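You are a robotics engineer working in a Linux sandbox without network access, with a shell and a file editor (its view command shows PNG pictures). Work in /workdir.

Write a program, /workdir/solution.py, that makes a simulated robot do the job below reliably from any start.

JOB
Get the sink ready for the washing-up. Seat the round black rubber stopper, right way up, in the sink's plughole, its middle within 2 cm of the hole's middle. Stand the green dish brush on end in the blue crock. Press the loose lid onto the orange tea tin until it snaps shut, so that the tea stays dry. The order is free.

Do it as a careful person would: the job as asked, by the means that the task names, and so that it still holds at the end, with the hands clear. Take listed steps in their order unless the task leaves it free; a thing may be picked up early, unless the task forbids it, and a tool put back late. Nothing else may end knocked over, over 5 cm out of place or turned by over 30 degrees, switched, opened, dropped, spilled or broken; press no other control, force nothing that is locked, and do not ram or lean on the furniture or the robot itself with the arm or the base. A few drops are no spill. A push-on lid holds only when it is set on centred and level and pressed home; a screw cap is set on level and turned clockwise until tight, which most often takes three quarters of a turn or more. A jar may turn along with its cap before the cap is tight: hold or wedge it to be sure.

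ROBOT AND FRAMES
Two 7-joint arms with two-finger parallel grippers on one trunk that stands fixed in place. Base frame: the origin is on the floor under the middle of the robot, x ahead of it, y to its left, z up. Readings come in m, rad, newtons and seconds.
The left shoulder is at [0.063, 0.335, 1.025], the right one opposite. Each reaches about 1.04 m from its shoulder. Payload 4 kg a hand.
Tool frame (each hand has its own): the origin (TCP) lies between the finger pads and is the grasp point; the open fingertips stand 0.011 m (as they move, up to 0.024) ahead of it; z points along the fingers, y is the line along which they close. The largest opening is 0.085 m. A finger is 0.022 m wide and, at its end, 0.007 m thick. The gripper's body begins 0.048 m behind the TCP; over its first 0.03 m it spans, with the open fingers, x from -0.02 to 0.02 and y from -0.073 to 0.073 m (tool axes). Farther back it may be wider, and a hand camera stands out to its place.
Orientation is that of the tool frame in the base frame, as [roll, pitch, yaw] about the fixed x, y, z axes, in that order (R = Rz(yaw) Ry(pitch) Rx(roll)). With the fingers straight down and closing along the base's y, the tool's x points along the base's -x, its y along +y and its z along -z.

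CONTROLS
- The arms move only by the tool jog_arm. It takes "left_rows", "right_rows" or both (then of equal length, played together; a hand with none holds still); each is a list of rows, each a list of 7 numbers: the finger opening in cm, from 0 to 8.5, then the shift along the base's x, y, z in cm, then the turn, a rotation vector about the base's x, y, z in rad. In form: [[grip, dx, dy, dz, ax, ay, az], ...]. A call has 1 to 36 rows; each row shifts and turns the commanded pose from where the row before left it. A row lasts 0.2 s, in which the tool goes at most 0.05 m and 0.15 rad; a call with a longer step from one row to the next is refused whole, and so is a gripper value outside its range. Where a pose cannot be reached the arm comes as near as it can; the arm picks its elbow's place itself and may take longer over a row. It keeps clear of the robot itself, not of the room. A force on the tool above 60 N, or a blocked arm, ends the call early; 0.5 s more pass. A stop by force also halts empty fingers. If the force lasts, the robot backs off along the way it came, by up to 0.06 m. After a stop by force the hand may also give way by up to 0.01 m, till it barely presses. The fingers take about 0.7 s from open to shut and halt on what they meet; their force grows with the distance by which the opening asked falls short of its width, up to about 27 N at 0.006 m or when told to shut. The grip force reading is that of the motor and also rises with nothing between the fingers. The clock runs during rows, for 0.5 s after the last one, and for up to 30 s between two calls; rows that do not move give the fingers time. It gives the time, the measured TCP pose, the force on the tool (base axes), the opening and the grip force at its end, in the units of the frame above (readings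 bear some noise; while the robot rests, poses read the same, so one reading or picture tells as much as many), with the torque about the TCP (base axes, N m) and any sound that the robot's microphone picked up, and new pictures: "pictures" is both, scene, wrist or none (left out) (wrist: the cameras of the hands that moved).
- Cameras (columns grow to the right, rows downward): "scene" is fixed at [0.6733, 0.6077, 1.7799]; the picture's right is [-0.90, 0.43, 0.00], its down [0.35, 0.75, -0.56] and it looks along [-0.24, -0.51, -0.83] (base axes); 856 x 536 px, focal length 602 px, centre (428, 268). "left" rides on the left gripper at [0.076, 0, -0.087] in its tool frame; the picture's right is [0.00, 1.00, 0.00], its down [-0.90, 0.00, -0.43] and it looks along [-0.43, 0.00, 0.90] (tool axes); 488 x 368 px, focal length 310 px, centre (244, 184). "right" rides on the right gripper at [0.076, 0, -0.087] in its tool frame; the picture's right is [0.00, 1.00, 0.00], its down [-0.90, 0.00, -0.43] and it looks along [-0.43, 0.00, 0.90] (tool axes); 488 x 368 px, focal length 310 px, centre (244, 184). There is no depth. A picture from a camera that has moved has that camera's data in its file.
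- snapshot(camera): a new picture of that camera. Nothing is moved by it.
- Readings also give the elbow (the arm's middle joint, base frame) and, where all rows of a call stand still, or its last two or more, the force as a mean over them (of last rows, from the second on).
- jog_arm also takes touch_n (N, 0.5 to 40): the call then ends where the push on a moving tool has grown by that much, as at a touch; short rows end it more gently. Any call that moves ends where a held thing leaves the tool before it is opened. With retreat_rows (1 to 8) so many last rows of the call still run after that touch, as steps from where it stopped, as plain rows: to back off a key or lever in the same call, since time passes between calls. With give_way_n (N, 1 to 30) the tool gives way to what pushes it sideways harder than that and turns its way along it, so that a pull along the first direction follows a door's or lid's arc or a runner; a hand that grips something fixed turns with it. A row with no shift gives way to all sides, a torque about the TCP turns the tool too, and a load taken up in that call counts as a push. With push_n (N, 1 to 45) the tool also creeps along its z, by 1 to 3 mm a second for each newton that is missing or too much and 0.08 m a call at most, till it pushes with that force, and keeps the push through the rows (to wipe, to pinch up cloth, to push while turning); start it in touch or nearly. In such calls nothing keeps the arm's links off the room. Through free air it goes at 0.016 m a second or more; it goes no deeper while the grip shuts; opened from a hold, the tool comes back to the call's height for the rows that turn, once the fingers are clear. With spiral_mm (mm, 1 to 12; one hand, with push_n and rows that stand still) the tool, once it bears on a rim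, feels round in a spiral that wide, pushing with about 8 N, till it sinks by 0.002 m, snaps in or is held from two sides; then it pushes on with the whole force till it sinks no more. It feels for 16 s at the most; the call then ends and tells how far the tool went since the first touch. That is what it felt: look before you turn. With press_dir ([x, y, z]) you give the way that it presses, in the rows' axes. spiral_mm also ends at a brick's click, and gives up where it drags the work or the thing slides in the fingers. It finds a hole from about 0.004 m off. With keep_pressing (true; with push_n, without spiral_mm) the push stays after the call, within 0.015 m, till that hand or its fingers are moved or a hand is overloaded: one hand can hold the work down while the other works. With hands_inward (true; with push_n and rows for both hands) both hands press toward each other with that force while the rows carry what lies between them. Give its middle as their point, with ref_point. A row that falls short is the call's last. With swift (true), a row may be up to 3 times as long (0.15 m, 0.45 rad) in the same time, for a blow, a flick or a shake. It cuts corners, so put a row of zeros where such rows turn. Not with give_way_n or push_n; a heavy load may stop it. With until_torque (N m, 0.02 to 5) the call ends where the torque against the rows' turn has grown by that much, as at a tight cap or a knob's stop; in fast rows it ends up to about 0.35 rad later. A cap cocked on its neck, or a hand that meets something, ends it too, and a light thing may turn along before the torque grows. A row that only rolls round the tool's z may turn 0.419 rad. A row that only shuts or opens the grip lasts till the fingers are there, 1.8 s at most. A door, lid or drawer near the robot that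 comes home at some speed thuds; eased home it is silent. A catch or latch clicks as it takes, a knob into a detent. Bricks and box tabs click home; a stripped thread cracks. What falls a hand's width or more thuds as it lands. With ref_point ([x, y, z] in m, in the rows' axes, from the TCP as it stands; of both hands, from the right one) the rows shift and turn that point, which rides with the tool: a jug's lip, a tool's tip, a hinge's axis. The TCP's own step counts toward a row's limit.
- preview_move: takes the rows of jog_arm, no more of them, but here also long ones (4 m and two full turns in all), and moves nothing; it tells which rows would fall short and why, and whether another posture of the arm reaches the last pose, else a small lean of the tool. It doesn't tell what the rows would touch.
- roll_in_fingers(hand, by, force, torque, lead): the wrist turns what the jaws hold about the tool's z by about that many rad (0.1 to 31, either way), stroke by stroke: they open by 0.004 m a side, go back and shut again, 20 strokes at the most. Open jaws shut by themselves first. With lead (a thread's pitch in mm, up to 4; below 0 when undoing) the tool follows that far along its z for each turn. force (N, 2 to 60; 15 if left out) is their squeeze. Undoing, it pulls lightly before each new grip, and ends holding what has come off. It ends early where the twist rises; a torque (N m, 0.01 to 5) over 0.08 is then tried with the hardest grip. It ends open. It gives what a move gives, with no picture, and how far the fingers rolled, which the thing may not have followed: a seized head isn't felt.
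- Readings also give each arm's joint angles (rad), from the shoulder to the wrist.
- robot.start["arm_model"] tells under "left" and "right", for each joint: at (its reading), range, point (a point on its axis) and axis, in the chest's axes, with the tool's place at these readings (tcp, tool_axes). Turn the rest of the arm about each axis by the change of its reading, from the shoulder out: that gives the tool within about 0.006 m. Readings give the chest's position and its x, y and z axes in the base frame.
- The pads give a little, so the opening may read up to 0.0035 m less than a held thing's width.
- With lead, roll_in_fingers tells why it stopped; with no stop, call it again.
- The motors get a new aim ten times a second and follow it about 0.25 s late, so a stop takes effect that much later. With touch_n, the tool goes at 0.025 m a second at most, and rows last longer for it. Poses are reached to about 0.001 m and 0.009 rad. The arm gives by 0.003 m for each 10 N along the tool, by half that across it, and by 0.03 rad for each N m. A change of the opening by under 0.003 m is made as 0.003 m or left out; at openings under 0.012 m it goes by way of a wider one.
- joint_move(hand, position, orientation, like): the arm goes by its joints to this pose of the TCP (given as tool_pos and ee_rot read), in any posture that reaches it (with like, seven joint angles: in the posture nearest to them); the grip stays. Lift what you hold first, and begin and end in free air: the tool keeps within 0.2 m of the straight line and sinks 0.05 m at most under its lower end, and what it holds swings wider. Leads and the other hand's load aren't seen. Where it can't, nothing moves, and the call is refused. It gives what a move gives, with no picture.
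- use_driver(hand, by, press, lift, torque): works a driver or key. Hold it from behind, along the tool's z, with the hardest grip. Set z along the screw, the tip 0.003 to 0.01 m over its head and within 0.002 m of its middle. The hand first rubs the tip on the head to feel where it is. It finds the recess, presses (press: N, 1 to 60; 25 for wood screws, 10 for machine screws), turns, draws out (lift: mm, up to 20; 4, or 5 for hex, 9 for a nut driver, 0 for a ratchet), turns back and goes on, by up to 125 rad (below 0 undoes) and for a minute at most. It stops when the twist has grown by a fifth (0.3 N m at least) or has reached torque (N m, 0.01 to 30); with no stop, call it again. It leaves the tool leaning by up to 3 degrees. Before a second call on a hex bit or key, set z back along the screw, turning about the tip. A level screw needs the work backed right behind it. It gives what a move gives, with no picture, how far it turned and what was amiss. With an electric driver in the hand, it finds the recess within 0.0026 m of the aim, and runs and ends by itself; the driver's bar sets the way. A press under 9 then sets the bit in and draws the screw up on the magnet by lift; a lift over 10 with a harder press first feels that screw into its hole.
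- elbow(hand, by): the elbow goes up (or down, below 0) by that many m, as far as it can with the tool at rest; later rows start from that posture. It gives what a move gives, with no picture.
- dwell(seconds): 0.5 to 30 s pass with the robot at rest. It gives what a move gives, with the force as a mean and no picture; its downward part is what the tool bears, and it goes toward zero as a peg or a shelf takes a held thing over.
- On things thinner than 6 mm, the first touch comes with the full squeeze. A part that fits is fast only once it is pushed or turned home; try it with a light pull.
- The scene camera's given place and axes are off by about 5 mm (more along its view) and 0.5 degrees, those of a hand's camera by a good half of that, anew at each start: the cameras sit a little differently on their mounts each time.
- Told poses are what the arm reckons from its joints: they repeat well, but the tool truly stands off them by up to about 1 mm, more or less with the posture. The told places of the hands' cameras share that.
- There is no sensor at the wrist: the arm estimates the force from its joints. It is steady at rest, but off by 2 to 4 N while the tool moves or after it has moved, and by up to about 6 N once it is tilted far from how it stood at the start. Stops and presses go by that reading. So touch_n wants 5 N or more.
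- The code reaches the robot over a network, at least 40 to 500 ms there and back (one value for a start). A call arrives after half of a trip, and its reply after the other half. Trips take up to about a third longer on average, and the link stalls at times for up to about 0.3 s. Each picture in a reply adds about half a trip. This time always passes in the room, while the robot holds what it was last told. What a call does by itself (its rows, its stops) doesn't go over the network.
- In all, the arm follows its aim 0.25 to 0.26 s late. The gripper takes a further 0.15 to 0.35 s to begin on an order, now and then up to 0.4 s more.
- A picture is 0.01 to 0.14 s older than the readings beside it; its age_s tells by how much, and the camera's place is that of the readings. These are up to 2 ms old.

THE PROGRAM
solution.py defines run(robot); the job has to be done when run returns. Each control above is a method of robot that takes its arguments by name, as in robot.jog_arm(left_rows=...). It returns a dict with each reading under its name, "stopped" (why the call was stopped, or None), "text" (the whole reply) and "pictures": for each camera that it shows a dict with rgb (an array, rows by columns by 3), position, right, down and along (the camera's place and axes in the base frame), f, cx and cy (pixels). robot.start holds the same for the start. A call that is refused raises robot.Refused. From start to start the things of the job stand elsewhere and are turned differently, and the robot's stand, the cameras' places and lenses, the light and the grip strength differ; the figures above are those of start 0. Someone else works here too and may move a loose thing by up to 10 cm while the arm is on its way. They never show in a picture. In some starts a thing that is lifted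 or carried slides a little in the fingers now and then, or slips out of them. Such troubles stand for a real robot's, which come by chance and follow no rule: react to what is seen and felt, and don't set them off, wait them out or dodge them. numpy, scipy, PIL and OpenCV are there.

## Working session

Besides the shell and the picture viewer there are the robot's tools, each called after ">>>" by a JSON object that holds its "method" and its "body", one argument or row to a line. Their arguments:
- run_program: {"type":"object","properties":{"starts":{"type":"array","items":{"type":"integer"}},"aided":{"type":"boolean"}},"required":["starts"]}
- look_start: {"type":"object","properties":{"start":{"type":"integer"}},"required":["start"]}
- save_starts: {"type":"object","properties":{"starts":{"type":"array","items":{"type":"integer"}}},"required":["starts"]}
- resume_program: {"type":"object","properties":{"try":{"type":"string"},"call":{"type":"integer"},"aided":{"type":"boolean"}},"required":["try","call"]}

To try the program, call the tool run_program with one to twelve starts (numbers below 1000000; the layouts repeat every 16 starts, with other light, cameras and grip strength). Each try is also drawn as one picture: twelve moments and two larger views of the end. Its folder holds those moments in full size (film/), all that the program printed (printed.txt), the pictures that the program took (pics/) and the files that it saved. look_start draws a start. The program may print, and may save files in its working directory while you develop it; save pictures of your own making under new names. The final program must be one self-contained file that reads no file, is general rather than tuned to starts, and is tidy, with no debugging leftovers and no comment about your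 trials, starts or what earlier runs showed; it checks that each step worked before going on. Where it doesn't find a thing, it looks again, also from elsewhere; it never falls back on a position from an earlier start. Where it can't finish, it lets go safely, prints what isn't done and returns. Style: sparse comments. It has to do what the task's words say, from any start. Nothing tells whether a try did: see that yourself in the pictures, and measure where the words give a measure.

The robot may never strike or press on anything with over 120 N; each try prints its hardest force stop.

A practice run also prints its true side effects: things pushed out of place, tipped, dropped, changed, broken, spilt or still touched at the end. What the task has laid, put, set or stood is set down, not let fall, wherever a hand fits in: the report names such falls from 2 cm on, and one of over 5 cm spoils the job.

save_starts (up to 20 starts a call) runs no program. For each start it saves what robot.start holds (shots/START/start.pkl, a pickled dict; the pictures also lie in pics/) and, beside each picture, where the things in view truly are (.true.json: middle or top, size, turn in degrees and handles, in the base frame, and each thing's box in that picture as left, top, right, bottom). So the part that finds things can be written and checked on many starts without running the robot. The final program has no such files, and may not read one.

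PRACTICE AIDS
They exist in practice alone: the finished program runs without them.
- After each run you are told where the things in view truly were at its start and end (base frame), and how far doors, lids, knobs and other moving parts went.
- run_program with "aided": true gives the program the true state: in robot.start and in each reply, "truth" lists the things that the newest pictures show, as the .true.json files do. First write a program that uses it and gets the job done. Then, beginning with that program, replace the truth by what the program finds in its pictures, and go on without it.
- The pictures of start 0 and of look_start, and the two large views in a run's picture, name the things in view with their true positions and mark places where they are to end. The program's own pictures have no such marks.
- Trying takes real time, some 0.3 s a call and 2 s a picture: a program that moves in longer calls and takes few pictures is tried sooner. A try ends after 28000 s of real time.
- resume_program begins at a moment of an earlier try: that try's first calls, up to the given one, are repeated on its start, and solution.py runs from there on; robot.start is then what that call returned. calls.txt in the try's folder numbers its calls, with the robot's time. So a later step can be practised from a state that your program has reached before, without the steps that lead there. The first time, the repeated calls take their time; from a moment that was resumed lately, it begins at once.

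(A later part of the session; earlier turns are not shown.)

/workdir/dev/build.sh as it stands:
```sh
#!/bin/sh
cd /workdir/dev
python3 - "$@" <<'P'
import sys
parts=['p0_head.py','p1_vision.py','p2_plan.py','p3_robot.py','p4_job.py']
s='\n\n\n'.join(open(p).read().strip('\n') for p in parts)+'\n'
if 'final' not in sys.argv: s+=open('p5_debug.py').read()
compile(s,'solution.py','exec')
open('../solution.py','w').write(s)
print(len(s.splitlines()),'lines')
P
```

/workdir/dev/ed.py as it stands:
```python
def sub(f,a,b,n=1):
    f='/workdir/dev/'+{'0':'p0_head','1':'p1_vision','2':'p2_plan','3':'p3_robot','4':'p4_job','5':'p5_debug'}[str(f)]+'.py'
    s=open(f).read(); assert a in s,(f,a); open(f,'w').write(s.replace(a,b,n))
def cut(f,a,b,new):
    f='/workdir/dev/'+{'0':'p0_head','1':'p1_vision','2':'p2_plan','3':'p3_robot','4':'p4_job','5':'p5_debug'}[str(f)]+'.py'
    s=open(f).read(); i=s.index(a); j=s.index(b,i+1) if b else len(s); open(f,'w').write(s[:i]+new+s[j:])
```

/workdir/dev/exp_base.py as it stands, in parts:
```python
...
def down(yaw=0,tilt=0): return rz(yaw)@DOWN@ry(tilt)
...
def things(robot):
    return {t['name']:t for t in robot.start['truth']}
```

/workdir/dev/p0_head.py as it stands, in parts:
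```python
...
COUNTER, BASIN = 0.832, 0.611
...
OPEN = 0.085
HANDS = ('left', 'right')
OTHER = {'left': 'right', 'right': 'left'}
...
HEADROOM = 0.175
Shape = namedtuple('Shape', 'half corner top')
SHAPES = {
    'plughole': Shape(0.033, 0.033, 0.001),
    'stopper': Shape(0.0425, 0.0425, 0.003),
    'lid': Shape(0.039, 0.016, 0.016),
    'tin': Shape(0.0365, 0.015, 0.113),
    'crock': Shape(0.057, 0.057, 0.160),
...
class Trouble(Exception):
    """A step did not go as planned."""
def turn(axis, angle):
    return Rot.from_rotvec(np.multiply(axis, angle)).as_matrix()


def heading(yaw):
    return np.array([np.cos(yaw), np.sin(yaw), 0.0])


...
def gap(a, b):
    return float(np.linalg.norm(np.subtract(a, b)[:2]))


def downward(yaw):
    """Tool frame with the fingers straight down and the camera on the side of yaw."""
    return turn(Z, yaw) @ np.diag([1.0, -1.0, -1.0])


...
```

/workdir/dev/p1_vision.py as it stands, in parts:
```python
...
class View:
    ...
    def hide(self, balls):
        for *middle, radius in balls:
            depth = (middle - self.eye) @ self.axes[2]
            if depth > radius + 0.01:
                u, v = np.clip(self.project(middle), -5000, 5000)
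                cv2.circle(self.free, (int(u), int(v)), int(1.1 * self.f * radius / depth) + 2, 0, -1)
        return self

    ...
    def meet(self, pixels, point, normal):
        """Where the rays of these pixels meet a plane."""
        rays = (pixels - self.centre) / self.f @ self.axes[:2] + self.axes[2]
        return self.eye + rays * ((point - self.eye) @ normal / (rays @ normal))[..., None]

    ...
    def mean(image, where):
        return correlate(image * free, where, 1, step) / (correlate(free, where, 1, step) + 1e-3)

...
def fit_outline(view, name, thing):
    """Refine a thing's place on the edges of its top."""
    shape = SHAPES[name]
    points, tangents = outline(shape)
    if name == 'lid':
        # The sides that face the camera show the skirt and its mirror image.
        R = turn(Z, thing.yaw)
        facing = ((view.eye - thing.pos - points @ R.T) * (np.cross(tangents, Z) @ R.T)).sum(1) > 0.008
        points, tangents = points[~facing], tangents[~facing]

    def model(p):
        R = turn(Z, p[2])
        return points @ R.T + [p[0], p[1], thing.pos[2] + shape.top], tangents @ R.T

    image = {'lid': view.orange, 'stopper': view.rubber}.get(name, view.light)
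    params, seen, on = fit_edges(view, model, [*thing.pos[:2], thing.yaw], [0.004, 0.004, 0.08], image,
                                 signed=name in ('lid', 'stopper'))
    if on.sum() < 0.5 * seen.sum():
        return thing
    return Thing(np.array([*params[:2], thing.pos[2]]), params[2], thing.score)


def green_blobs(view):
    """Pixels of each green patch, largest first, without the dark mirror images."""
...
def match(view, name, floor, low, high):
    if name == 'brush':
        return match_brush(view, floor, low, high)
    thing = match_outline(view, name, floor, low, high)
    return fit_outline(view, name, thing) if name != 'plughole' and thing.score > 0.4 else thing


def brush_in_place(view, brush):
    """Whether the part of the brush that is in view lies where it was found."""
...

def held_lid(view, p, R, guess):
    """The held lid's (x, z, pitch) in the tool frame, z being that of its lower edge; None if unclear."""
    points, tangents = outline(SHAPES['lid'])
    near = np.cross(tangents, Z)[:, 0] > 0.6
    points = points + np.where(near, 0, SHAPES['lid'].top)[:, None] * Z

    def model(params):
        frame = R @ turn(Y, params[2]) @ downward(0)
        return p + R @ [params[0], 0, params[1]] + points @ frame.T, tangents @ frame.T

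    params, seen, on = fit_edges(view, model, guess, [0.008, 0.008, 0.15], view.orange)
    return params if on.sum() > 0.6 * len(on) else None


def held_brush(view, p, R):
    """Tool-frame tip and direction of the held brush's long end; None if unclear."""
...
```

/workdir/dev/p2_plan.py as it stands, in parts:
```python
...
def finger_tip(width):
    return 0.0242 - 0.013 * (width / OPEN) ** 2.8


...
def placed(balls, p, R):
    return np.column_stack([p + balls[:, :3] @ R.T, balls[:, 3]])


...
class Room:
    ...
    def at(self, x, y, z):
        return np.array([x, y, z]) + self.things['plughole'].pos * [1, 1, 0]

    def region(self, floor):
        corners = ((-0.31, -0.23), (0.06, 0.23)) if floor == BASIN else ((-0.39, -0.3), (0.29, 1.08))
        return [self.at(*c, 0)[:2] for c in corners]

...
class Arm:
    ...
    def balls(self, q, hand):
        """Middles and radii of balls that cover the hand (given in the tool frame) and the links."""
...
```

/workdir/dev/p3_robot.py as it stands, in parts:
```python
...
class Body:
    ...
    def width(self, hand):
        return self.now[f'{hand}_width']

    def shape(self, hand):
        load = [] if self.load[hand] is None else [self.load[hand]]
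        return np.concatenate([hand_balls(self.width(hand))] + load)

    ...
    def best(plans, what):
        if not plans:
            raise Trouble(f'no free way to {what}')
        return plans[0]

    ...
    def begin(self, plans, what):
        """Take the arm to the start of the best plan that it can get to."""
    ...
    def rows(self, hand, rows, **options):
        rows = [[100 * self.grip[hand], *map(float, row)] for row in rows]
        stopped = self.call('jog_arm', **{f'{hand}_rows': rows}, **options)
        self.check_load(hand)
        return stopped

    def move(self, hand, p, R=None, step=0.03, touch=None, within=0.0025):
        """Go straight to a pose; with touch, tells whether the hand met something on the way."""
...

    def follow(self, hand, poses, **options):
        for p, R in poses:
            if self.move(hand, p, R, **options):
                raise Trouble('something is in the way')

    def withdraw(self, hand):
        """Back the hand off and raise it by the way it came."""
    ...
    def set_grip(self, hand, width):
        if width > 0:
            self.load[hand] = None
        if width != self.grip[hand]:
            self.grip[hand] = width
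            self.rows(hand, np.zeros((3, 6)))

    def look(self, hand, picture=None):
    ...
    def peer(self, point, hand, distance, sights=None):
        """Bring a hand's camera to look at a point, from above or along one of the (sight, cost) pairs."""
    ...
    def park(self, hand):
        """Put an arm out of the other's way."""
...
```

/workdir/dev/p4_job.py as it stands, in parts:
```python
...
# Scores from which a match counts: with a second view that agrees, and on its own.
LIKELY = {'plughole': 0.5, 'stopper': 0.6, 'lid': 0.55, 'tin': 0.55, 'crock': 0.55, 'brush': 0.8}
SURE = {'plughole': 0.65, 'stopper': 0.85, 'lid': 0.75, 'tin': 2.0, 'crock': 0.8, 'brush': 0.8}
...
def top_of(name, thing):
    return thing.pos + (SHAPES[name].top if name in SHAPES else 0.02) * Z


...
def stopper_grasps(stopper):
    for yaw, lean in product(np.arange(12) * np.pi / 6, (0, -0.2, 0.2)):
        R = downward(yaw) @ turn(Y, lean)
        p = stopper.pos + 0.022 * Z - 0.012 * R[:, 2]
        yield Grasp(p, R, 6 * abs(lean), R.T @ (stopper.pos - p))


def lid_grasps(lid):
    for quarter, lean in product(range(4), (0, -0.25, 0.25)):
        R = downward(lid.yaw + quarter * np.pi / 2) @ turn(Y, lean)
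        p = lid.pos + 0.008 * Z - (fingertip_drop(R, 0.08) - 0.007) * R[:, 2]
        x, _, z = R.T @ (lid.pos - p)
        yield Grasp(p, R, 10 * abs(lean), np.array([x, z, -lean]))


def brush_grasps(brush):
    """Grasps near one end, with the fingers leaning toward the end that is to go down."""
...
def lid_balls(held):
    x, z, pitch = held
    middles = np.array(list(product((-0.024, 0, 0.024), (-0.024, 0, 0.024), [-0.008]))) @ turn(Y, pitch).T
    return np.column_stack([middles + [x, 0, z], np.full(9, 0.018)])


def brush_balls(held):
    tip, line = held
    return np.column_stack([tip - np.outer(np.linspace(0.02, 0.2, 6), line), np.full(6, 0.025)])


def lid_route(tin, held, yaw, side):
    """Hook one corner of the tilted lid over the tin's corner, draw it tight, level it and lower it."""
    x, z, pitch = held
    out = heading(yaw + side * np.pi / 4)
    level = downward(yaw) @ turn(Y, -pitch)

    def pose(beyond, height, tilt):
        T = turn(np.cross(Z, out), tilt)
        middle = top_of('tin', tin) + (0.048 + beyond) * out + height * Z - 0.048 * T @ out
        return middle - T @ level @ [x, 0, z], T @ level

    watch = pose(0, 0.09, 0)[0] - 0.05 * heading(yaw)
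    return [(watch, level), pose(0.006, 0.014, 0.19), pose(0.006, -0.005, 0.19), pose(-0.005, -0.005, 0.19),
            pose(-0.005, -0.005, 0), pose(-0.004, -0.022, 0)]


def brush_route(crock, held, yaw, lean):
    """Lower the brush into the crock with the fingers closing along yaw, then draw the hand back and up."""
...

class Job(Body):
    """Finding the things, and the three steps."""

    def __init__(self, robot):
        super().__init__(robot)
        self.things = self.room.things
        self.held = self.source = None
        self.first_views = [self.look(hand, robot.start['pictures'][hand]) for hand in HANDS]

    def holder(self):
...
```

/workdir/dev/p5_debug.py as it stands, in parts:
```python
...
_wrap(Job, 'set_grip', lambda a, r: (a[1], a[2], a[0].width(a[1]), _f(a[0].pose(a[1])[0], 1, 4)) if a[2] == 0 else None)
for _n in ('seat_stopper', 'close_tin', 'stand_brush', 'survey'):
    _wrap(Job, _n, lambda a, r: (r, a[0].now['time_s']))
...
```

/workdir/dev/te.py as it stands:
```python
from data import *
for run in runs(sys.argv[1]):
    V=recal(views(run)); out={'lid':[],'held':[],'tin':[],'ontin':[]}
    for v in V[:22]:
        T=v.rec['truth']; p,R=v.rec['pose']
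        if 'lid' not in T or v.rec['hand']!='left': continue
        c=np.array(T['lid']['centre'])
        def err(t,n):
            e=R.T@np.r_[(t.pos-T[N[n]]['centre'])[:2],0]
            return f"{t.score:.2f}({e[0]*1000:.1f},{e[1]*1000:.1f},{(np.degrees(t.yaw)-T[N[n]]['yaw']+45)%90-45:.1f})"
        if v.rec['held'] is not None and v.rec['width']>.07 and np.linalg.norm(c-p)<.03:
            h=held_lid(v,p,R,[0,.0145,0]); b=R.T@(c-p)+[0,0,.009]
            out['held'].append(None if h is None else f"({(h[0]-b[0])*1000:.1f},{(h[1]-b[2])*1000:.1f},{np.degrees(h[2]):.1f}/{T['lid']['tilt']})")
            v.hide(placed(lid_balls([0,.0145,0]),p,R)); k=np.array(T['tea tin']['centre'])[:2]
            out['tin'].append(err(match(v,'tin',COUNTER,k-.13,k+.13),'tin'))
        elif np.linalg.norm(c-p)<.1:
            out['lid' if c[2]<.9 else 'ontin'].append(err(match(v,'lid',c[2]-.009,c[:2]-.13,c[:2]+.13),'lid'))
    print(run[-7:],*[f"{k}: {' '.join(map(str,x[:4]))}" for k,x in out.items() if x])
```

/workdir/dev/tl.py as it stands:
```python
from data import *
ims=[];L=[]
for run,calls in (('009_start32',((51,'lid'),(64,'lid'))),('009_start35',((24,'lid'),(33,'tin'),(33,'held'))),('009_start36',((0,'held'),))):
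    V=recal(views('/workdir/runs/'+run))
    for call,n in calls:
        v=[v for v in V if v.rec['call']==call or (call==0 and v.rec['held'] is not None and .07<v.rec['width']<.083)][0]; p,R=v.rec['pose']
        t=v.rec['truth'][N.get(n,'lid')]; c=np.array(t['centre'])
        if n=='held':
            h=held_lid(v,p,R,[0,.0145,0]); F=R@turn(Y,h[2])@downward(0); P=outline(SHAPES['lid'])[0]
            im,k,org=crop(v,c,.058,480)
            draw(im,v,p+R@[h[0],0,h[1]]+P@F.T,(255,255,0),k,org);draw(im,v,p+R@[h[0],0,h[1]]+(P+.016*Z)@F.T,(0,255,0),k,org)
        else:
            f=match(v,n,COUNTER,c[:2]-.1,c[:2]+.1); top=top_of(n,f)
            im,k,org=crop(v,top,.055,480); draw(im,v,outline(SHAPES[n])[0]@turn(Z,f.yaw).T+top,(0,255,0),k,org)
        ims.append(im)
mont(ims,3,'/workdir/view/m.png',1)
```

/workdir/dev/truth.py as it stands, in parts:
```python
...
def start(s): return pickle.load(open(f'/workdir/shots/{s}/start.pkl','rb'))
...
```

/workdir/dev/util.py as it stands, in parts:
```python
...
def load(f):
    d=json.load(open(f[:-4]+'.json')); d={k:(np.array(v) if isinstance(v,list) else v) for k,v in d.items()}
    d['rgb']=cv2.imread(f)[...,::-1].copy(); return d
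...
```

View /workdir/view/m.png

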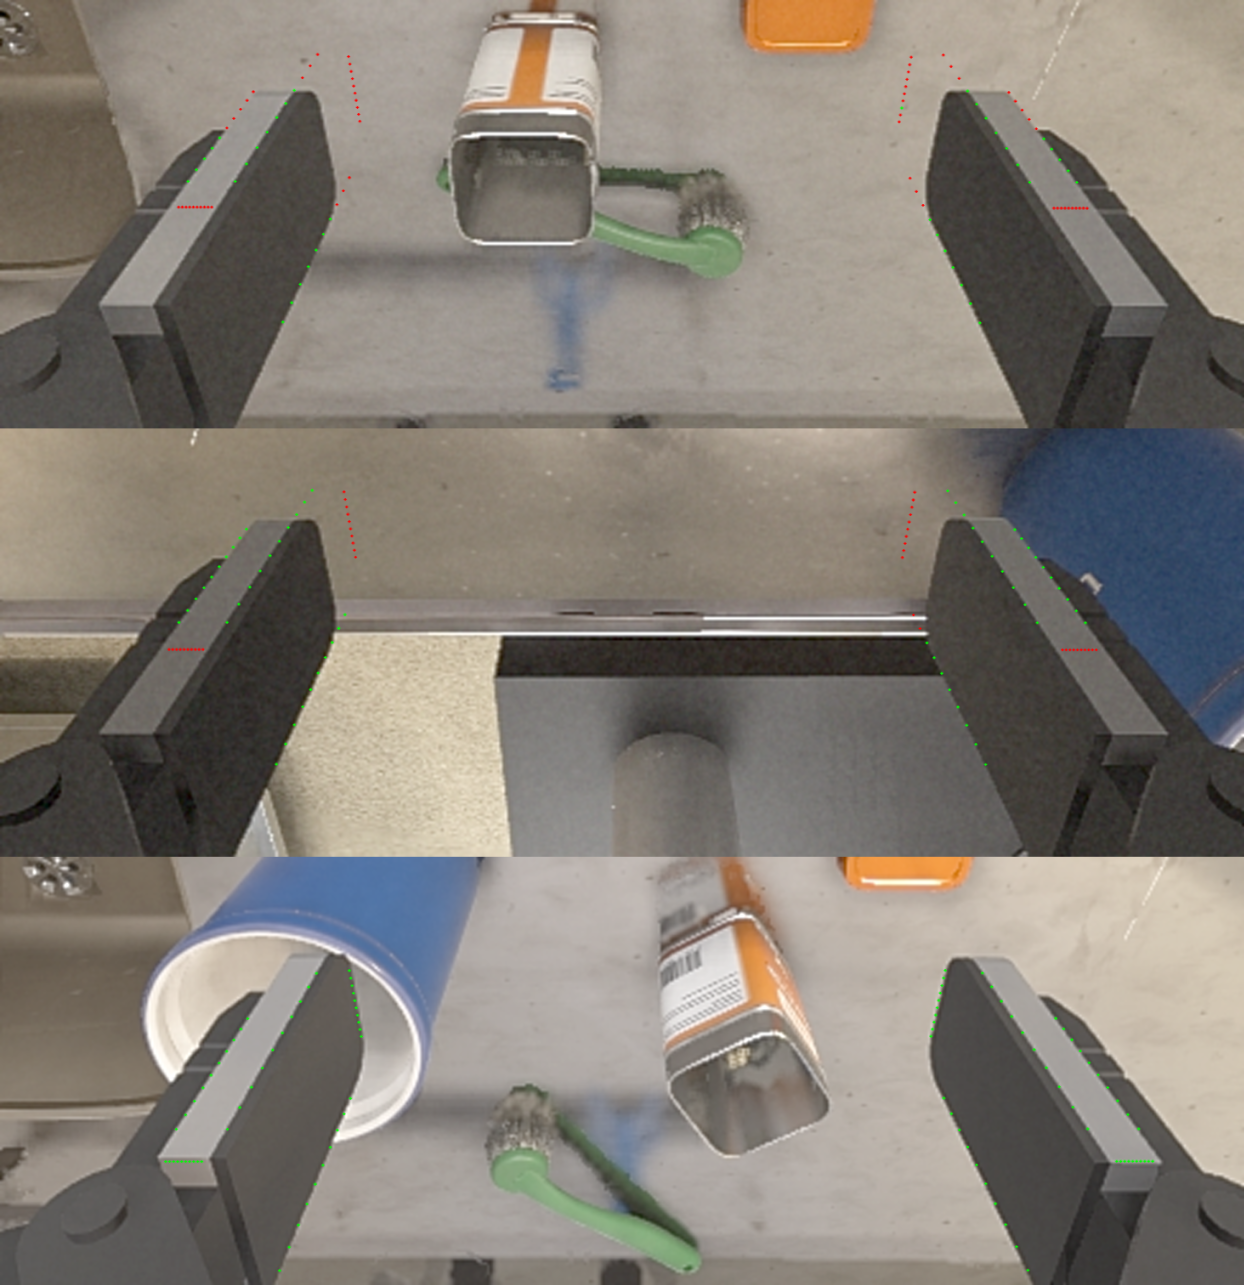

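```bash
cd /workdir/dev; sed -i "s/((0,'held'),)/((-1,'held'),)/; s/(call==0 and/(call==-1 and/" tl.py; python3 tl.py && echo ok
```

```text
ok
```

View /workdir/view/m.png

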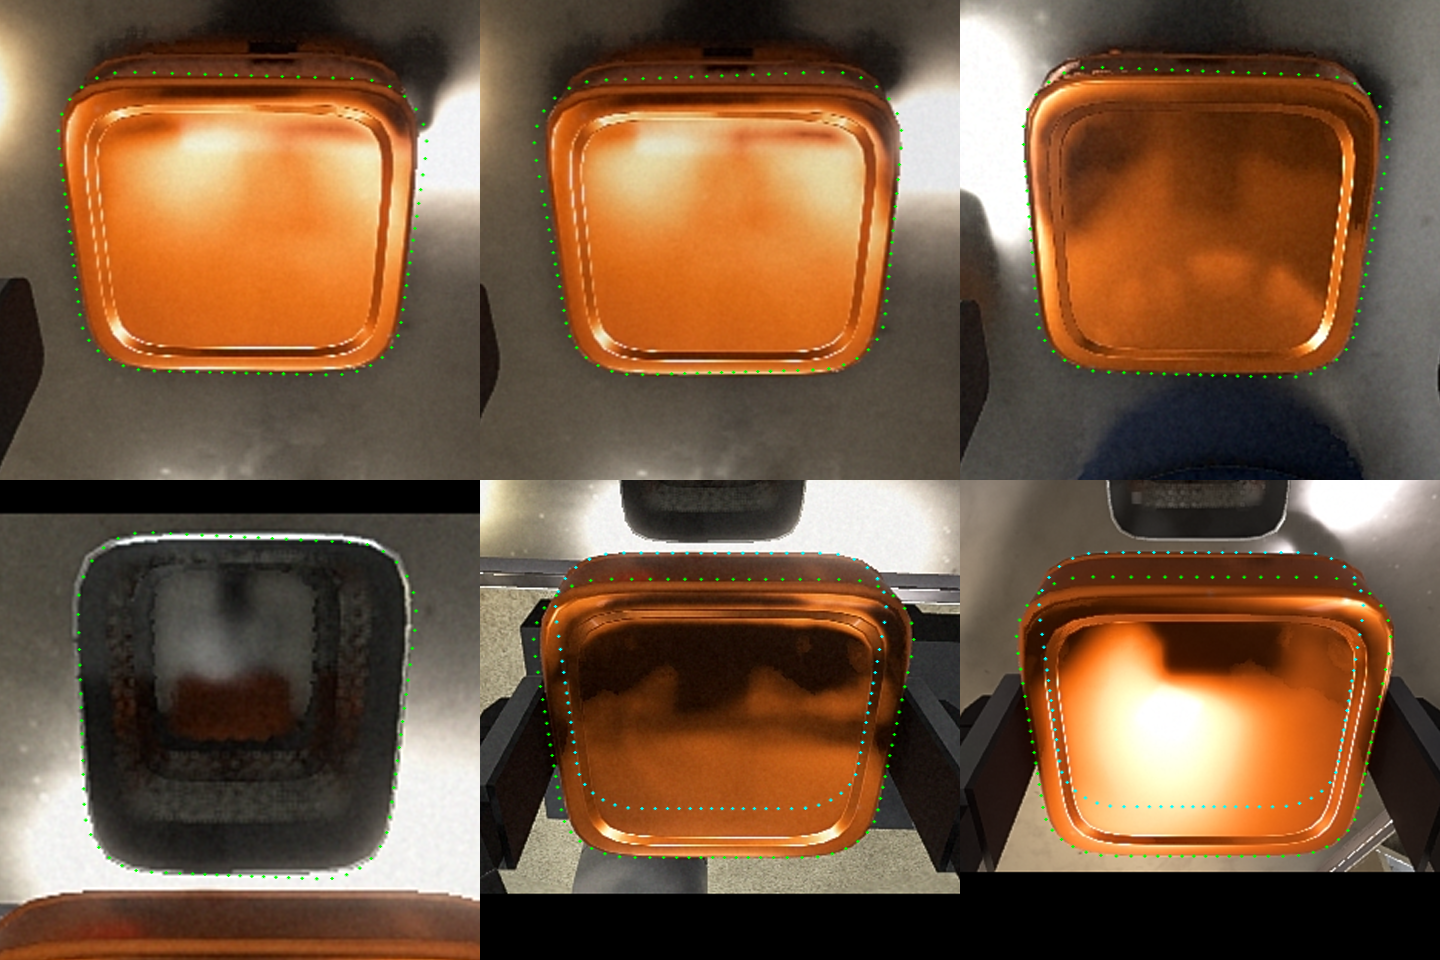

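```bash
cd /workdir/dev; python3 - <<'E'
from ed import *
sub(1,"return points @ R.T + [p[0], p[1], thing.pos[2] + shape.top], tangents @ R.T","return p[3] * points @ R.T + [p[0], p[1], thing.pos[2] + shape.top], tangents @ R.T")
sub(1,"[*thing.pos[:2], thing.yaw], [0.004, 0.004, 0.08], image,","[*thing.pos[:2], thing.yaw, 1], [0.004, 0.004, 0.07, 0.03], image,")
sub(0,"Shape(0.039, 0.016, 0.016)","Shape(0.038, 0.016, 0.015)")
sub(0,"Shape(0.0365, 0.015, 0.113)","Shape(0.036, 0.015, 0.113)")
E
python3 te.py '0*'
```

```text
_start1 lid: 0.86(-1.6,-0.5,-0.2) held: (0.5,-1.6,-2.5/0) (1.6,-2.6,-1.6/2) tin: 0.88(-0.0,-0.6,0.1) 0.85(0.1,-0.7,-0.5) ontin: 0.88(-1.5,-0.0,-1.0)
start32 lid: 0.87(-1.8,0.6,0.3) 0.90(-1.9,1.0,0.5) 0.90(-0.2,0.7,0.5) 0.89(-1.9,0.8,0.4)
start34
start35 lid: 0.89(-1.1,1.6,-0.5) held: (2.0,-3.2,-0.9/0) tin: 0.92(1.0,1.1,0.4) ontin: 0.86(-0.9,0.3,0.0)
start36 lid: 0.87(-1.2,-0.5,-0.0) held: (1.5,-2.0,-2.5/0) tin: 0.92(1.0,0.7,-0.2) ontin: 0.88(-0.6,0.7,-0.0)
start37 lid: 0.91(-2.8,0.5,0.2) held: (0.9,-2.4,-2.4/0) tin: 0.91(-2.1,0.9,0.0) ontin: 0.92(-2.7,0.4,-0.3)
start38 lid: 0.85(-2.3,-0.9,0.2) 0.84(-2.0,-0.7,0.1) held: (0.5,-1.9,-2.3/0) tin: 0.91(-0.5,-0.9,-0.2) ontin: 0.92(-3.0,-1.6,-0.3)
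```

```bash
cd /workdir/dev; for p in "0.0385 0.016 0" "0.0385 0.016 0.002" "0.0385 0.017 0.001" "0.0385 0.016 -0.001"; do set -- $p; sed -i -E "s/'lid': Shape\([0-9., ]+\)/'lid': Shape($1, 0.016, $2)/" p0_head.py; sed -i -E "s/np.where\(near, [-0-9.]+,/np.where(near, $3,/" p1_vision.py; echo $p; python3 te.py '0*' | grep -oE "lid: [^ ]+|held: [^ ]+" | tr '\n' ' ' | sed 's/lid: 0\...//g; s/held://g'; echo; done
```

```text
0.0385 0.016 0
(-0.9,-0.5,-0.2)  (-0.6,0.5,-2.1/0) (-1.2,0.7,0.3) (-0.5,1.6,-0.6)  (0.9,-1.1,-0.6/0) (-0.5,-0.6,-0.0)  (0.4,-0.0,-2.1/0) (-2.2,0.5,0.2)  (-0.2,-0.4,-1.9/0) (-1.6,-0.9,0.2)  (-0.7,0.2,-1.9/0) 
0.0385 0.016 0.002
(-0.9,-0.5,-0.2)  (-0.2,0.5,-2.8/0) (-1.2,0.7,0.3) (-0.5,1.6,-0.6)  (1.4,-1.2,-1.2/0) (-0.5,-0.6,-0.0)  (0.7,0.2,-3.1/0) (-2.2,0.5,0.2)  (0.1,-0.2,-2.9/0) (-1.6,-0.9,0.2)  (-0.2,0.2,-2.7/0) 
0.0385 0.017 0.001
(-0.3,-0.5,-0.2)  (-0.7,1.5,-2.1/0) (1.6,0.7,0.4) (0.1,1.6,-0.6)  (0.7,0.3,-1.1/0) (0.1,-0.6,0.0)  (0.3,1.1,-2.3/0) (-1.6,0.5,0.2)  (-0.3,0.6,-1.9/0) (-1.0,-0.9,0.2)  (-0.7,1.2,-1.9/0) 
0.0385 0.016 -0.001
(-0.9,-0.5,-0.2)  (-0.9,0.5,-1.8/0) (-1.2,0.7,0.3) (-0.5,1.6,-0.6)  (0.5,-0.9,-0.5/0) (-0.5,-0.6,-0.0)  (0.0,0.2,-2.1/0) (-2.2,0.5,0.2)  (-0.6,-0.3,-1.7/0) (-1.6,-0.9,0.2)  (-1.0,0.3,-1.6/0) 
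```

```bash
cd /workdir/dev; sed -i -E "s/'lid': Shape\([0-9., ]+\)/'lid': Shape(0.0385, 0.016, 0.0165)/" p0_head.py; sed -i -E "s/np.where\(near, [-0-9.]+,/np.where(near, 0,/" p1_vision.py; for s in 32 36 37 38; do sed -n '/picked brush/,$p' ../runs/009_start$s/log.txt | grep -E "picked|held_brush|match crock|stop |begin" | cut -c1-175; done; grep -h "snap" ../runs/009*/log.txt | cut -c1-120
```

```text
[135] picked brush [[-145.1, -7.2, 83.0], [-880.4, -43.8, 472.1]]
[140] begin ('the crock', 'left', (2.13), [0.359, 0.095, 1.206], [-0.31, -0.74, -0.6], '') 0.0s
[142] begin ('a place to look from', 'right', (2.65), [0.502, -0.08, 1.184], [-0.41, 0.76, -0.5], '') 0.0s
[143] held_brush ([-145.9, -0.0, 81.9], [-0.9, -0.0, 0.43]) 0.0s
[143]   match crock 0.832 0.95 [0.378, 0.113] ([0.6, -2.3], '')
[145]    stop jog_arm stopped in row 8 (left hand): the force on the tool changed by as much None [0.3728, 0.1, 1.0024] [-1.0, 0.6, 0.9]
[94] picked brush [[102.6, -0.0, 125.7], [622.6, -0.0, 782.6]]
[98] begin ('the crock', 'right', (1.15), [0.516, -0.002, 1.202], [0.58, -0.24, -0.78], '') 0.5s
[100] begin ('a place to look from', 'left', (1.8), [0.576, 0.241, 1.131], [-0.18, -0.96, -0.2], '') 0.0s
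[101] held_brush ([99.5, 0.0, 123.9], [0.58, -0.0, 0.81]) 0.0s
[101]   match crock 0.832 0.93 [0.515, -0.004] ([2.4, -2.6], '')
[103]    stop jog_arm stopped in row 8 (right hand): the force on the tool changed by as muc None [0.5229, -0.0069, 1.0] [0.8, 1.2, 2.5]
[97] picked brush [[126.2, -0.0, 104.6], [765.6, -0.0, 643.3]]
[102] begin ('the crock', 'left', (1.3), [0.342, -0.03, 1.202], [-0.25, -0.61, -0.75], '') 0.5s
[105] begin ('a place to look from', 'right', (3.34), [0.481, -0.196, 1.184], [-0.41, 0.76, -0.5], '') 0.4s
[106] held_brush ([120.7, 0.0, 107.5], [0.74, -0.0, 0.67]) 0.0s
[106]   match crock 0.832 0.95 [0.353, -0.006] ([0.5, -3.1], '')
[108]    stop jog_arm stopped in row 8 (left hand): the force on the tool changed by as much None [0.353, -0.0077, 1.0037] [-0.5, -1.0, 1.0]
[92] picked brush [[160.3, 0.0, 68.4], [953.4, 0.0, 301.6]]
[96] begin ('the crock', 'left', (2.87), [0.334, 0.192, 1.214], [-0.34, -0.83, -0.44], '') 0.4s
[98] begin ('a place to look from', 'right', (2.43), [0.467, 0.011, 1.184], [-0.41, 0.76, -0.5], '') 0.0s
[99] held_brush ([163.3, 0.0, 53.0], [0.97, -0.0, 0.25]) 0.0s
[99]   match crock 0.832 0.94 [0.337, 0.198] ([4.5, -3.1], '')
[101]    stop jog_arm stopped in row 8 (left hand): the force on the tool changed by as much None [0.3317, 0.1824, 1.0262] [1.5, 4.9, 3.0]
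[153]    stop jog_arm  snap [0.6203, 0.3532, 0.9714] [-8.3, 1.0, 30.1]
[76]    stop jog_arm  snap [0.5937, 0.2217, 0.9716] [-7.6, 1.4, 30.6]
[78]    stop jog_arm  snap [0.4224, 0.1376, 0.9716] [-7.5, 1.2, 19.8]
[74]    stop jog_arm  snap [0.6298, 0.3143, 0.9717] [-6.5, 3.0, 31.0]
```

```bash
cd /workdir/dev; python3 - <<'E'
from ed import *
cut(4,"class Job(Body):",None,'''class Finder(Body):
    """Finds the things with the hands' cameras."""

    def __init__(self, robot):
        super().__init__(robot)
        self.things = self.room.things
        self.first_views = [self.look(hand, robot.start['pictures'][hand]) for hand in HANDS]

    def accept(self, name, thing, view, earlier):
        """Take a match that is sure, or that a view from elsewhere bears out."""
        agrees = any(gap(thing.pos, other.pos) < 0.015 and gap(view.eye, eye) > 0.07 for other, eye in earlier)
        earlier.append((thing, view.eye))
        if thing.score > (LIKELY if agrees else SURE)[name]:
            self.things[name] = thing
            return True
        return False

    def find_plughole(self):
        earlier = []
        points = [np.array([x, y, BASIN]) for x, y in ((0.53, -0.33), (0.5, -0.2), (0.48, -0.43), (0.42, -0.3))]
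        for view in chain(self.first_views, (self.peer(point, 'right', 0.55) for point in points)):
            hole = match(view, 'plughole', BASIN, (0.35, -0.7), (0.9, -0.05))
            if hole.score > LIKELY['plughole'] and self.accept('plughole', hole, view, earlier):
                return view
        raise Trouble('the plughole is not to be found')

    def search(self, names, floors, views=()):
        """Look around until each of the things is found; a doubtful match gets a closer look."""
        wanted = {name: [] for name in names}
        leads = [(1.0, name, self.things.pop(name)) for name in names if name in self.things]
        lookouts = [self.room.at(*place, floor) for floor in floors for place in LOOKOUTS.get(floor, [])]
        views, closer = list(views), 0
        while wanted:
            leads = sorted((lead for lead in leads if lead[1] in wanted), key=lambda lead: lead[0])
            if views:
                view = views.pop()
            elif leads and closer < 2:
                view, closer = self.glance(top_of(*leads.pop()[1:]), 0.33), closer + 1
            elif lookouts:
                view, closer = self.glance(lookouts.pop(0), 0.48), 0
            else:
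                raise Trouble(f'not found: {", ".join(wanted)}')
            for name in list(wanted) if view else []:
                thing = max((match(view, name, floor, *self.room.region(floor)) for floor in floors),
                            key=lambda thing: thing.score)
                if thing.score > 0.4:
                    leads.append((thing.score, name, thing))
                    if self.accept(name, thing, view, wanted[name]):
                        del wanted[name]

    def glance(self, point, distance):
        """A view of a point by an empty hand, or None if neither gets there."""
        near = 'left' if point[1] > 0 else 'right'
        for hand in (near, OTHER[near]):
            if self.load[hand] is None:
                with suppress(Trouble):
                    if gap(self.pose(OTHER[hand])[0], point) < 0.33:
                        self.park(OTHER[hand])
                    return self.peer(point, hand, distance)
        return None

    def review(self, view, name):
        """Update a thing from a view of its surroundings; tells how far it moved, or None if it doesn't show."""
        known = self.things[name]
        if name == 'brush' and brush_in_place(view, known):
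            return 0.0
        thing = match(view, name, known.pos[2], known.pos[:2] - 0.13, known.pos[:2] + 0.13)
        if thing.score < LIKELY[name]:
            return None
        period = {'lid': np.pi / 2, 'tin': np.pi / 2, 'brush': 2 * np.pi}.get(name)
        spin = (thing.yaw - known.yaw + period / 2) % period - period / 2 if period else 0.0
        self.things[name] = thing._replace(yaw=known.yaw + spin)
        return gap(thing.pos, known.pos) + 0.05 * abs(spin)

    def confirm(self, view, name):
        moved = self.review(view, name)
        if moved is None or moved > 0.018:
            self.doubtful.add(name)
            raise Trouble(f'the {name} is not where it was')
        return self.things[name]


class Job(Finder):
    """The three steps; each can be begun anew after any trouble."""

    def __init__(self, robot):
        super().__init__(robot)
        self.held = self.source = None
        self.doubtful = {'crock', 'tin', 'lid', 'brush'}
        self.lid_set = False

    def holder(self):
        return next((hand for hand in HANDS if self.load[hand] is not None), None)

    def survey(self):
        """Find the sink and whatever on the counter is in doubt."""
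        if 'plughole' not in self.things:
            self.first_views.append(self.find_plughole())
        names = sorted(self.doubtful & {'crock', 'tin'} if not self.first_views else self.doubtful)
        views, self.first_views = self.first_views, []
        self.search(names, [COUNTER], views)
        self.doubtful.clear()

    def way_down(self, p, R):
        """Poses from the travelling height to p; into the basin they lead past the spout."""
        near = p - 0.045 * R[:, 2]
        if p[2] < COUNTER:
            return [(self.room.at(-0.16, 0.02, z), R) for z in (TRAVEL, 0.76)] + [(near, R), (p, R)]
        return [(near * [1, 1, 0] + max(TRAVEL, near[2] + 0.03) * Z, R), (near, R), (p, R)]

    def pick_plans(self, name, hands, grasps):
        routes = [self.way_down(grasp.p, grasp.R) for grasp in grasps]
        skip = ['handle' if name == 'brush' else name] + ['tin'] * int(self.things[name].pos[2] > COUNTER)
        return [plan for hand in hands
                for plan in self.plan(hand, routes, [grasp.cost for grasp in grasps], GRIPS[name].opening, skip)]

    def pick(self, name, plans, grasps):
        """Take hold of a thing by the best of the plans, looking again on the way down."""
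        planned, grip = self.things[name], GRIPS[name]
        plan = self.begin(plans, f'the {name}')
        hand, grasp = plan.hand, grasps[plan.index]
        self.exit[hand] = [p for p, _ in plan.route[-3::-1]]
        if planned.pos[2] > BASIN:
            self.confirm(self.look(hand), name)
        self.set_grip(hand, grip.opening)
        self.follow(hand, plan.route[1:-1])
        for _ in range(3):
            thing = self.confirm(self.look(hand), name)
            spin = turn(Z, thing.yaw - planned.yaw)
            p, R = thing.pos + spin @ (grasp.p - planned.pos), spin @ grasp.R
            miss = np.linalg.norm(self.pose(hand)[0] - p + 0.045 * R[:, 2])
            self.move(hand, p - 0.045 * R[:, 2], R, within=0.001)
            if miss < 0.005:
                break
        if self.move(hand, p, R, touch=6) and self.pose(hand)[0][2] > p[2] + 0.004:
            raise Trouble(f'a finger came down on the {name}')
        self.set_grip(hand, 0)
        if not grip.thinnest < self.width(hand) < grip.thickest:
            self.set_grip(hand, grip.opening)
            raise Trouble(f'the fingers missed the {name}')
        self.held, self.source, self.load[hand] = grasp.held, (name, p, R), grip.balls(grasp.held)
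        del self.things[name]
        self.move(hand, p + 0.025 * Z, step=0.01)

    def put_back(self):
        """Set a thing that is still held down where it was taken."""
        hand, (name, p, R) = self.holder(), self.source
        route = self.begin(self.plan(hand, [self.way_down(p, R)], [0], GRIPS[name].opening), 'its place').route
        self.exit[hand] = [p for p, _ in route[-3::-1]]
        self.follow(hand, route[1:-1])
        self.move(hand, p, R, touch=6)
        self.set_grip(hand, GRIPS[name].opening)

    def seat_stopper(self):
        hand, hole = 'right', self.things['plughole']
        if not self.holder():
            self.search(['stopper'], [BASIN])
            if gap(self.things['stopper'].pos, hole.pos) < 0.01:
                return True
            self.park('left')
            grasps = list(stopper_grasps(self.things['stopper']))
            self.pick('stopper', self.pick_plans('stopper', [hand], grasps), grasps)
        p, R = self.pose(hand)
        middle = self.room.at(-0.13, 0, 0)
        spins = np.arange(-16, 17) * np.pi / 12
        routes = [stopper_route(hole, self.held, p, R, middle, spin) for spin in spins]
        route = self.best(self.plan(hand, routes, 0.2 * np.abs(spins), 0.05, here=True), 'the plughole').route
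        self.exit[hand] = [self.room.at(-0.16, 0.02, z) for z in (0.76, TRAVEL)]
        self.follow(hand, route[1:-1])
        seat, R = route[-1]
        if not self.move(hand, seat - 0.012 * Z, R, touch=5) or self.pose(hand)[0][2] > seat[2] + 0.015:
            raise Trouble('the stopper does not come to rest in the plughole')
        self.set_grip(hand, 0.05)
        self.things['stopper'] = hole
        self.move(hand, seat + 0.06 * Z)
        return gap(self.confirm(self.look(hand), 'stopper').pos, hole.pos) < 0.01

    def close_tin(self):
        if not self.holder() and not self.lid_set:
            self.search(['lid'], [COUNTER, LID_SEAT, BASIN])
            self.park('right')
            grasps = list(lid_grasps(self.things['lid']))
            self.pick('lid', self.pick_plans('lid', ['left'], grasps), grasps)
        if self.holder():
            self.set_lid('left')
        return self.press_lid('left')

    def set_lid(self, hand):
        self.withdraw(hand)
        tin = self.things['tin']
        ways = list(product(np.arange(4) * np.pi / 2, (-1, 1)))
        routes = [lid_route(tin, self.held, tin.yaw + quarter, side)[:4] for quarter, side in ways]
        plan = self.begin(self.plan(hand, routes, np.zeros(len(ways)), skip=['tin']), 'the tin')
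        quarter, side = ways[plan.index]
        self.exit[hand] = [plan.route[0][0]]
        view = self.look(hand)
        self.held = held_lid(view, *self.pose(hand), self.held)
        self.load[hand] = lid_balls(self.held)
        tin = self.confirm(view.hide(placed(self.load[hand], *self.pose(hand))), 'tin')
        route = lid_route(tin, self.held, tin.yaw + quarter, side)
        self.move(hand, *route[1], step=0.02, within=0.0012)
        for pose in route[2:-1]:
            if self.move(hand, *pose, step=0.003, touch=6):
                break
        touched = self.move(hand, *route[-1], step=0.002, touch=5)
        p, R = self.pose(hand)
        foot = p + R @ [self.held[0], 0, self.held[1]]
        if not touched or foot[2] > LID_SEAT + 0.007:
            raise Trouble('the lid does not slip over the rim')
        self.set_grip(hand, OPEN)
        self.things['tin'] = tin._replace(pos=foot * [1, 1, 0] + COUNTER * Z)
        self.things['lid'] = tin._replace(pos=foot * [1, 1, 0] + LID_SEAT * Z)
        self.lid_set = True
        self.move(hand, p + 0.06 * Z)

    def press_lid(self, hand):
        """Press the seated lid with the shut fingers, harder and harder, until it is heard to snap."""
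        if not self.exit[hand]:
            p = top_of('lid', self.things['lid'])
            routes = [self.way_down(p + 0.03 * Z, downward(yaw)) for yaw in np.arange(8) * np.pi / 4]
            route = self.begin(self.plan(hand, routes, np.zeros(8)), 'the tin').route
            self.exit[hand] = [route[0][0]]
            self.follow(hand, route[1:-1])
        self.lid_set = False
        lid = self.confirm(self.look(hand), 'lid')
        self.set_grip(hand, 0)
        p = top_of('lid', lid) + finger_tip(0) * Z
        R = downward(np.arctan2(*self.pose(hand)[1][1::-1, 0]))
        self.move(hand, p + 0.018 * Z, R)
        if not self.move(hand, p - 0.008 * Z, R, step=0.004, touch=5) or self.pose(hand)[0][2] > p[2] + 0.008:
            raise Trouble('the lid does not sit on the tin')
        for force in (20, 30, 38, 45):
            if not self.snapped:
                self.rows(hand, np.zeros((10, 6)), push_n=force)
        if not self.snapped:
            self.rows(hand, [(0, 0, -0.1, 0, 0, 0)] * 4)
        return self.snapped

    def crock_plans(self, hand, held, here=False):
        yaws = [np.arctan2(*self.pose(hand)[1][1::-1, 1])] if here else np.arange(16) * np.pi / 8
        routes = [brush_route(self.things['crock'], held, yaw, lean) for yaw, lean in product(yaws, (0, -0.15, 0.15))]
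        costs = [2 + 2 * route[0][1][2, 2] for route in routes]
        return self.plan(hand, routes, costs, GRIPS['brush'].opening, ['brush'], here)

    def pick_brush(self):
        """Take the brush by a grasp with which it can also be stood in the crock."""
        self.search(['brush'], [COUNTER, BASIN])
        for hand in HANDS:
            self.park(hand)
        grasps = list(brush_grasps(self.things['brush']))
        plans, tried = [], set()
        for plan in sorted(self.pick_plans('brush', HANDS, grasps), key=lambda plan: plan.cost):
            if (plan.hand, plan.index) not in tried and len(plans) < 10:
                tried.add((plan.hand, plan.index))
                plans += [plan._replace(cost=plan.cost + then.cost)
                          for then in self.crock_plans(plan.hand, grasps[plan.index].held)[:1]]
        self.pick('brush', plans, grasps)

    def watch_brush(self, hand):
        """Bring the other hand to see the held brush and the crock from the side."""
        across = np.arctan2(*self.pose(hand)[1][1::-1, 1])
        sights = [(np.cos(dip) * heading(across + side + off) - np.sin(dip) * Z, 2 * abs(off) + 2 * abs(dip - 0.55))
                  for side, off, dip in product((0, np.pi), (0, -0.4, 0.4, -0.8, 0.8), (0.4, 0.6, 0.8))]
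        return self.peer(top_of('crock', self.things['crock']) + 0.07 * Z, OTHER[hand], 0.36, sights)

    def lower_brush(self, hand):
        self.withdraw(hand)
        self.park(OTHER[hand])
        self.begin(self.crock_plans(hand, self.held), 'the crock')
        view = self.watch_brush(hand)
        self.held = held_brush(view, *self.pose(hand)) or self.held
        self.load[hand] = brush_balls(self.held)
        self.confirm(view, 'crock')
        route = self.best(self.crock_plans(hand, self.held, here=True), 'the crock').route
        self.move(hand, *route[0])
        self.exit[hand] = [route[0][0]]
        stand, R = route[1]
        if not self.move(hand, stand - 0.025 * Z, R, touch=5) or self.pose(hand)[0][2] > stand[2] + 0.03:
            raise Trouble('the brush does not reach the bottom of the crock')
        if (self.review(self.look(OTHER[hand]), 'crock') or 0) > 0.018:
            raise Trouble('the crock is not where it was')
        self.set_grip(hand, GRIPS['brush'].opening)
        self.exit[hand] = [p for p, _ in route[2:]]
        self.withdraw(hand)

    def stand_brush(self):
        if self.room.standing:
            view = self.glance(top_of('crock', self.things['crock']), 0.33)
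            if view and brush_in_crock(view, self.things['crock']):
                return True
            self.room.standing = False
        if not self.holder():
            self.pick_brush()
        hand = self.holder()
        self.lower_brush(hand)
        self.room.standing = True
        return brush_in_crock(self.look(OTHER[hand]), self.things['crock'])

    def recover(self):
        """Come to rest aloft, with the empty hands open."""
        for hand, _ in product(HANDS, range(2)):
            with suppress(Trouble):
                if self.load[hand] is not None:
                    self.rows(hand, np.zeros((4, 6)))
                self.withdraw(hand)
                if self.load[hand] is None:
                    self.set_grip(hand, OPEN)

    def attempt(self, step, tries=7):
        for _ in range(tries):
            try:
                self.survey()
                if step():
                    return True
            except Trouble as trouble:
                print(f'Trying again: {trouble}')
            finally:
                self.recover()
        if self.holder():
            with suppress(Trouble):
                self.put_back()
            self.recover()
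        return False


def run(robot):
    job = Job(robot)
    steps = {'seating the stopper in the plughole': job.seat_stopper,
             'snapping the lid onto the tea tin': job.close_tin,
             'standing the brush in the crock': job.stand_brush}
    for aim, step in steps.items():
        if job.holder() or not job.attempt(step):
            print(f'Not done: {aim}')
    for hand in HANDS:
        with suppress(Trouble):
            job.park(hand)
''')
cut(4,"LIKELY = ","Grasp = ",'''LIKELY = {'plughole': 0.5, 'stopper': 0.6, 'lid': 0.62, 'tin': 0.55, 'crock': 0.55, 'brush': 0.8}
SURE = {'plughole': np.inf, 'stopper': 0.85, 'lid': 0.8, 'tin': np.inf, 'crock': 0.8, 'brush': 0.8}
# Places to look at, from the plughole.
LOOKOUTS = {COUNTER: [(-0.05, 0.55), (-0.2, 0.8), (0.12, 0.38), (0.12, 0.75), (-0.22, 0.38), (-0.05, 0.95), (0.15, 0)],
            BASIN: [(-0.16, 0.08), (-0.16, -0.1)]}
TRAVEL = COUNTER + HEADROOM + 0.07
CROCK_FLOOR = COUNTER + 0.013
LID_SEAT = COUNTER + 0.1

Grip = namedtuple('Grip', 'opening thinnest thickest balls')
# held tells how the thing will sit in the tool frame.
''')
sub(4,'''def lid_route(''','''def stopper_balls(held):
    return np.array([[*held, 0.02]])


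GRIPS = {'stopper': Grip(0.05, 0.008, 0.03, stopper_balls),
         'lid': Grip(OPEN, 0.072, 0.084, lid_balls),
         'brush': Grip(0.045, 0.008, 0.035, brush_balls)}


def stopper_route(hole, held, p, R, middle, spin):
    """Turn the hand in the middle of the basin, then carry the stopper low to the plughole."""
    frames = [turn(Z, share * spin) @ R for share in (0, 0.5, 1)]
    seat = hole.pos + 0.002 * Z - frames[2] @ held
    return ([(p, R)] + [(middle + p[2] * Z, frame) for frame in frames]
            + [(middle + (seat[2] + 0.025) * Z, frames[2]), (seat + 0.025 * Z, frames[2]), (seat, frames[2])])


def lid_route(''')
sub(1,'''    """The held lid's (x, z, pitch) in the tool frame, z being that of its lower edge; None if unclear."""''','''    """The held lid's (x, z, pitch) in the tool frame, z being that of its lower edge; the guess if unclear."""''')
sub(1,"    return params if on.sum() > 0.6 * len(on) else None","""    if abs(params[2] - guess[2]) < 0.06:
        params[2] = guess[2]
    return params if on.mean() > 0.6 else guess""")
sub(1,'''def held_lid(''','''def brush_in_crock(view, crock):
    """Whether green shows within the crock's mouth."""
    mouth = crock.pos + SHAPES['crock'].top * Z
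    return any(np.sum(np.linalg.norm(view.meet(pixels, mouth, Z) - mouth, axis=1) < 0.05) > 25
               for pixels in green_blobs(view))


def held_lid(''')
sub(3,'''    def follow(self, hand, poses, **options):
        for p, R in poses:
            if self.move(hand, p, R, **options):''','''    def follow(self, hand, poses):
        for p, R in poses:
            if self.move(hand, p, R, touch=12):''')
sub(4,"        self.things = self.room.things\n","        self.things = self.room.things\n        self.doubtful = {'crock', 'tin', 'lid', 'brush'}\n")
sub(4,"        self.held = self.source = None\n        self.doubtful = {'crock', 'tin', 'lid', 'brush'}\n","        self.held = self.source = None\n")
sub(5,"for _n in ('seat_stopper', 'close_tin', 'stand_brush', 'survey'):","for _n in ('seat_stopper', 'close_tin', 'stand_brush'):")
E
sed -i 's/j.pick_plans(\(.*\),g,[.0-9A-Z]*)/j.pick_plans(\1,g)/' tp.py; ./build.sh; python3 tp.py 3
```

```text
1287 lines
3 park 0.1 stop 140 0.8 0.3s | lid 39 0.8 0.1s | tin 35 0.3 | brush 78 387 0.4s left 0.9 z[-0.02 -0.34 -0.94] tip[ 0.175 -0.     0.074] crock 49 1.6 0.2s
```

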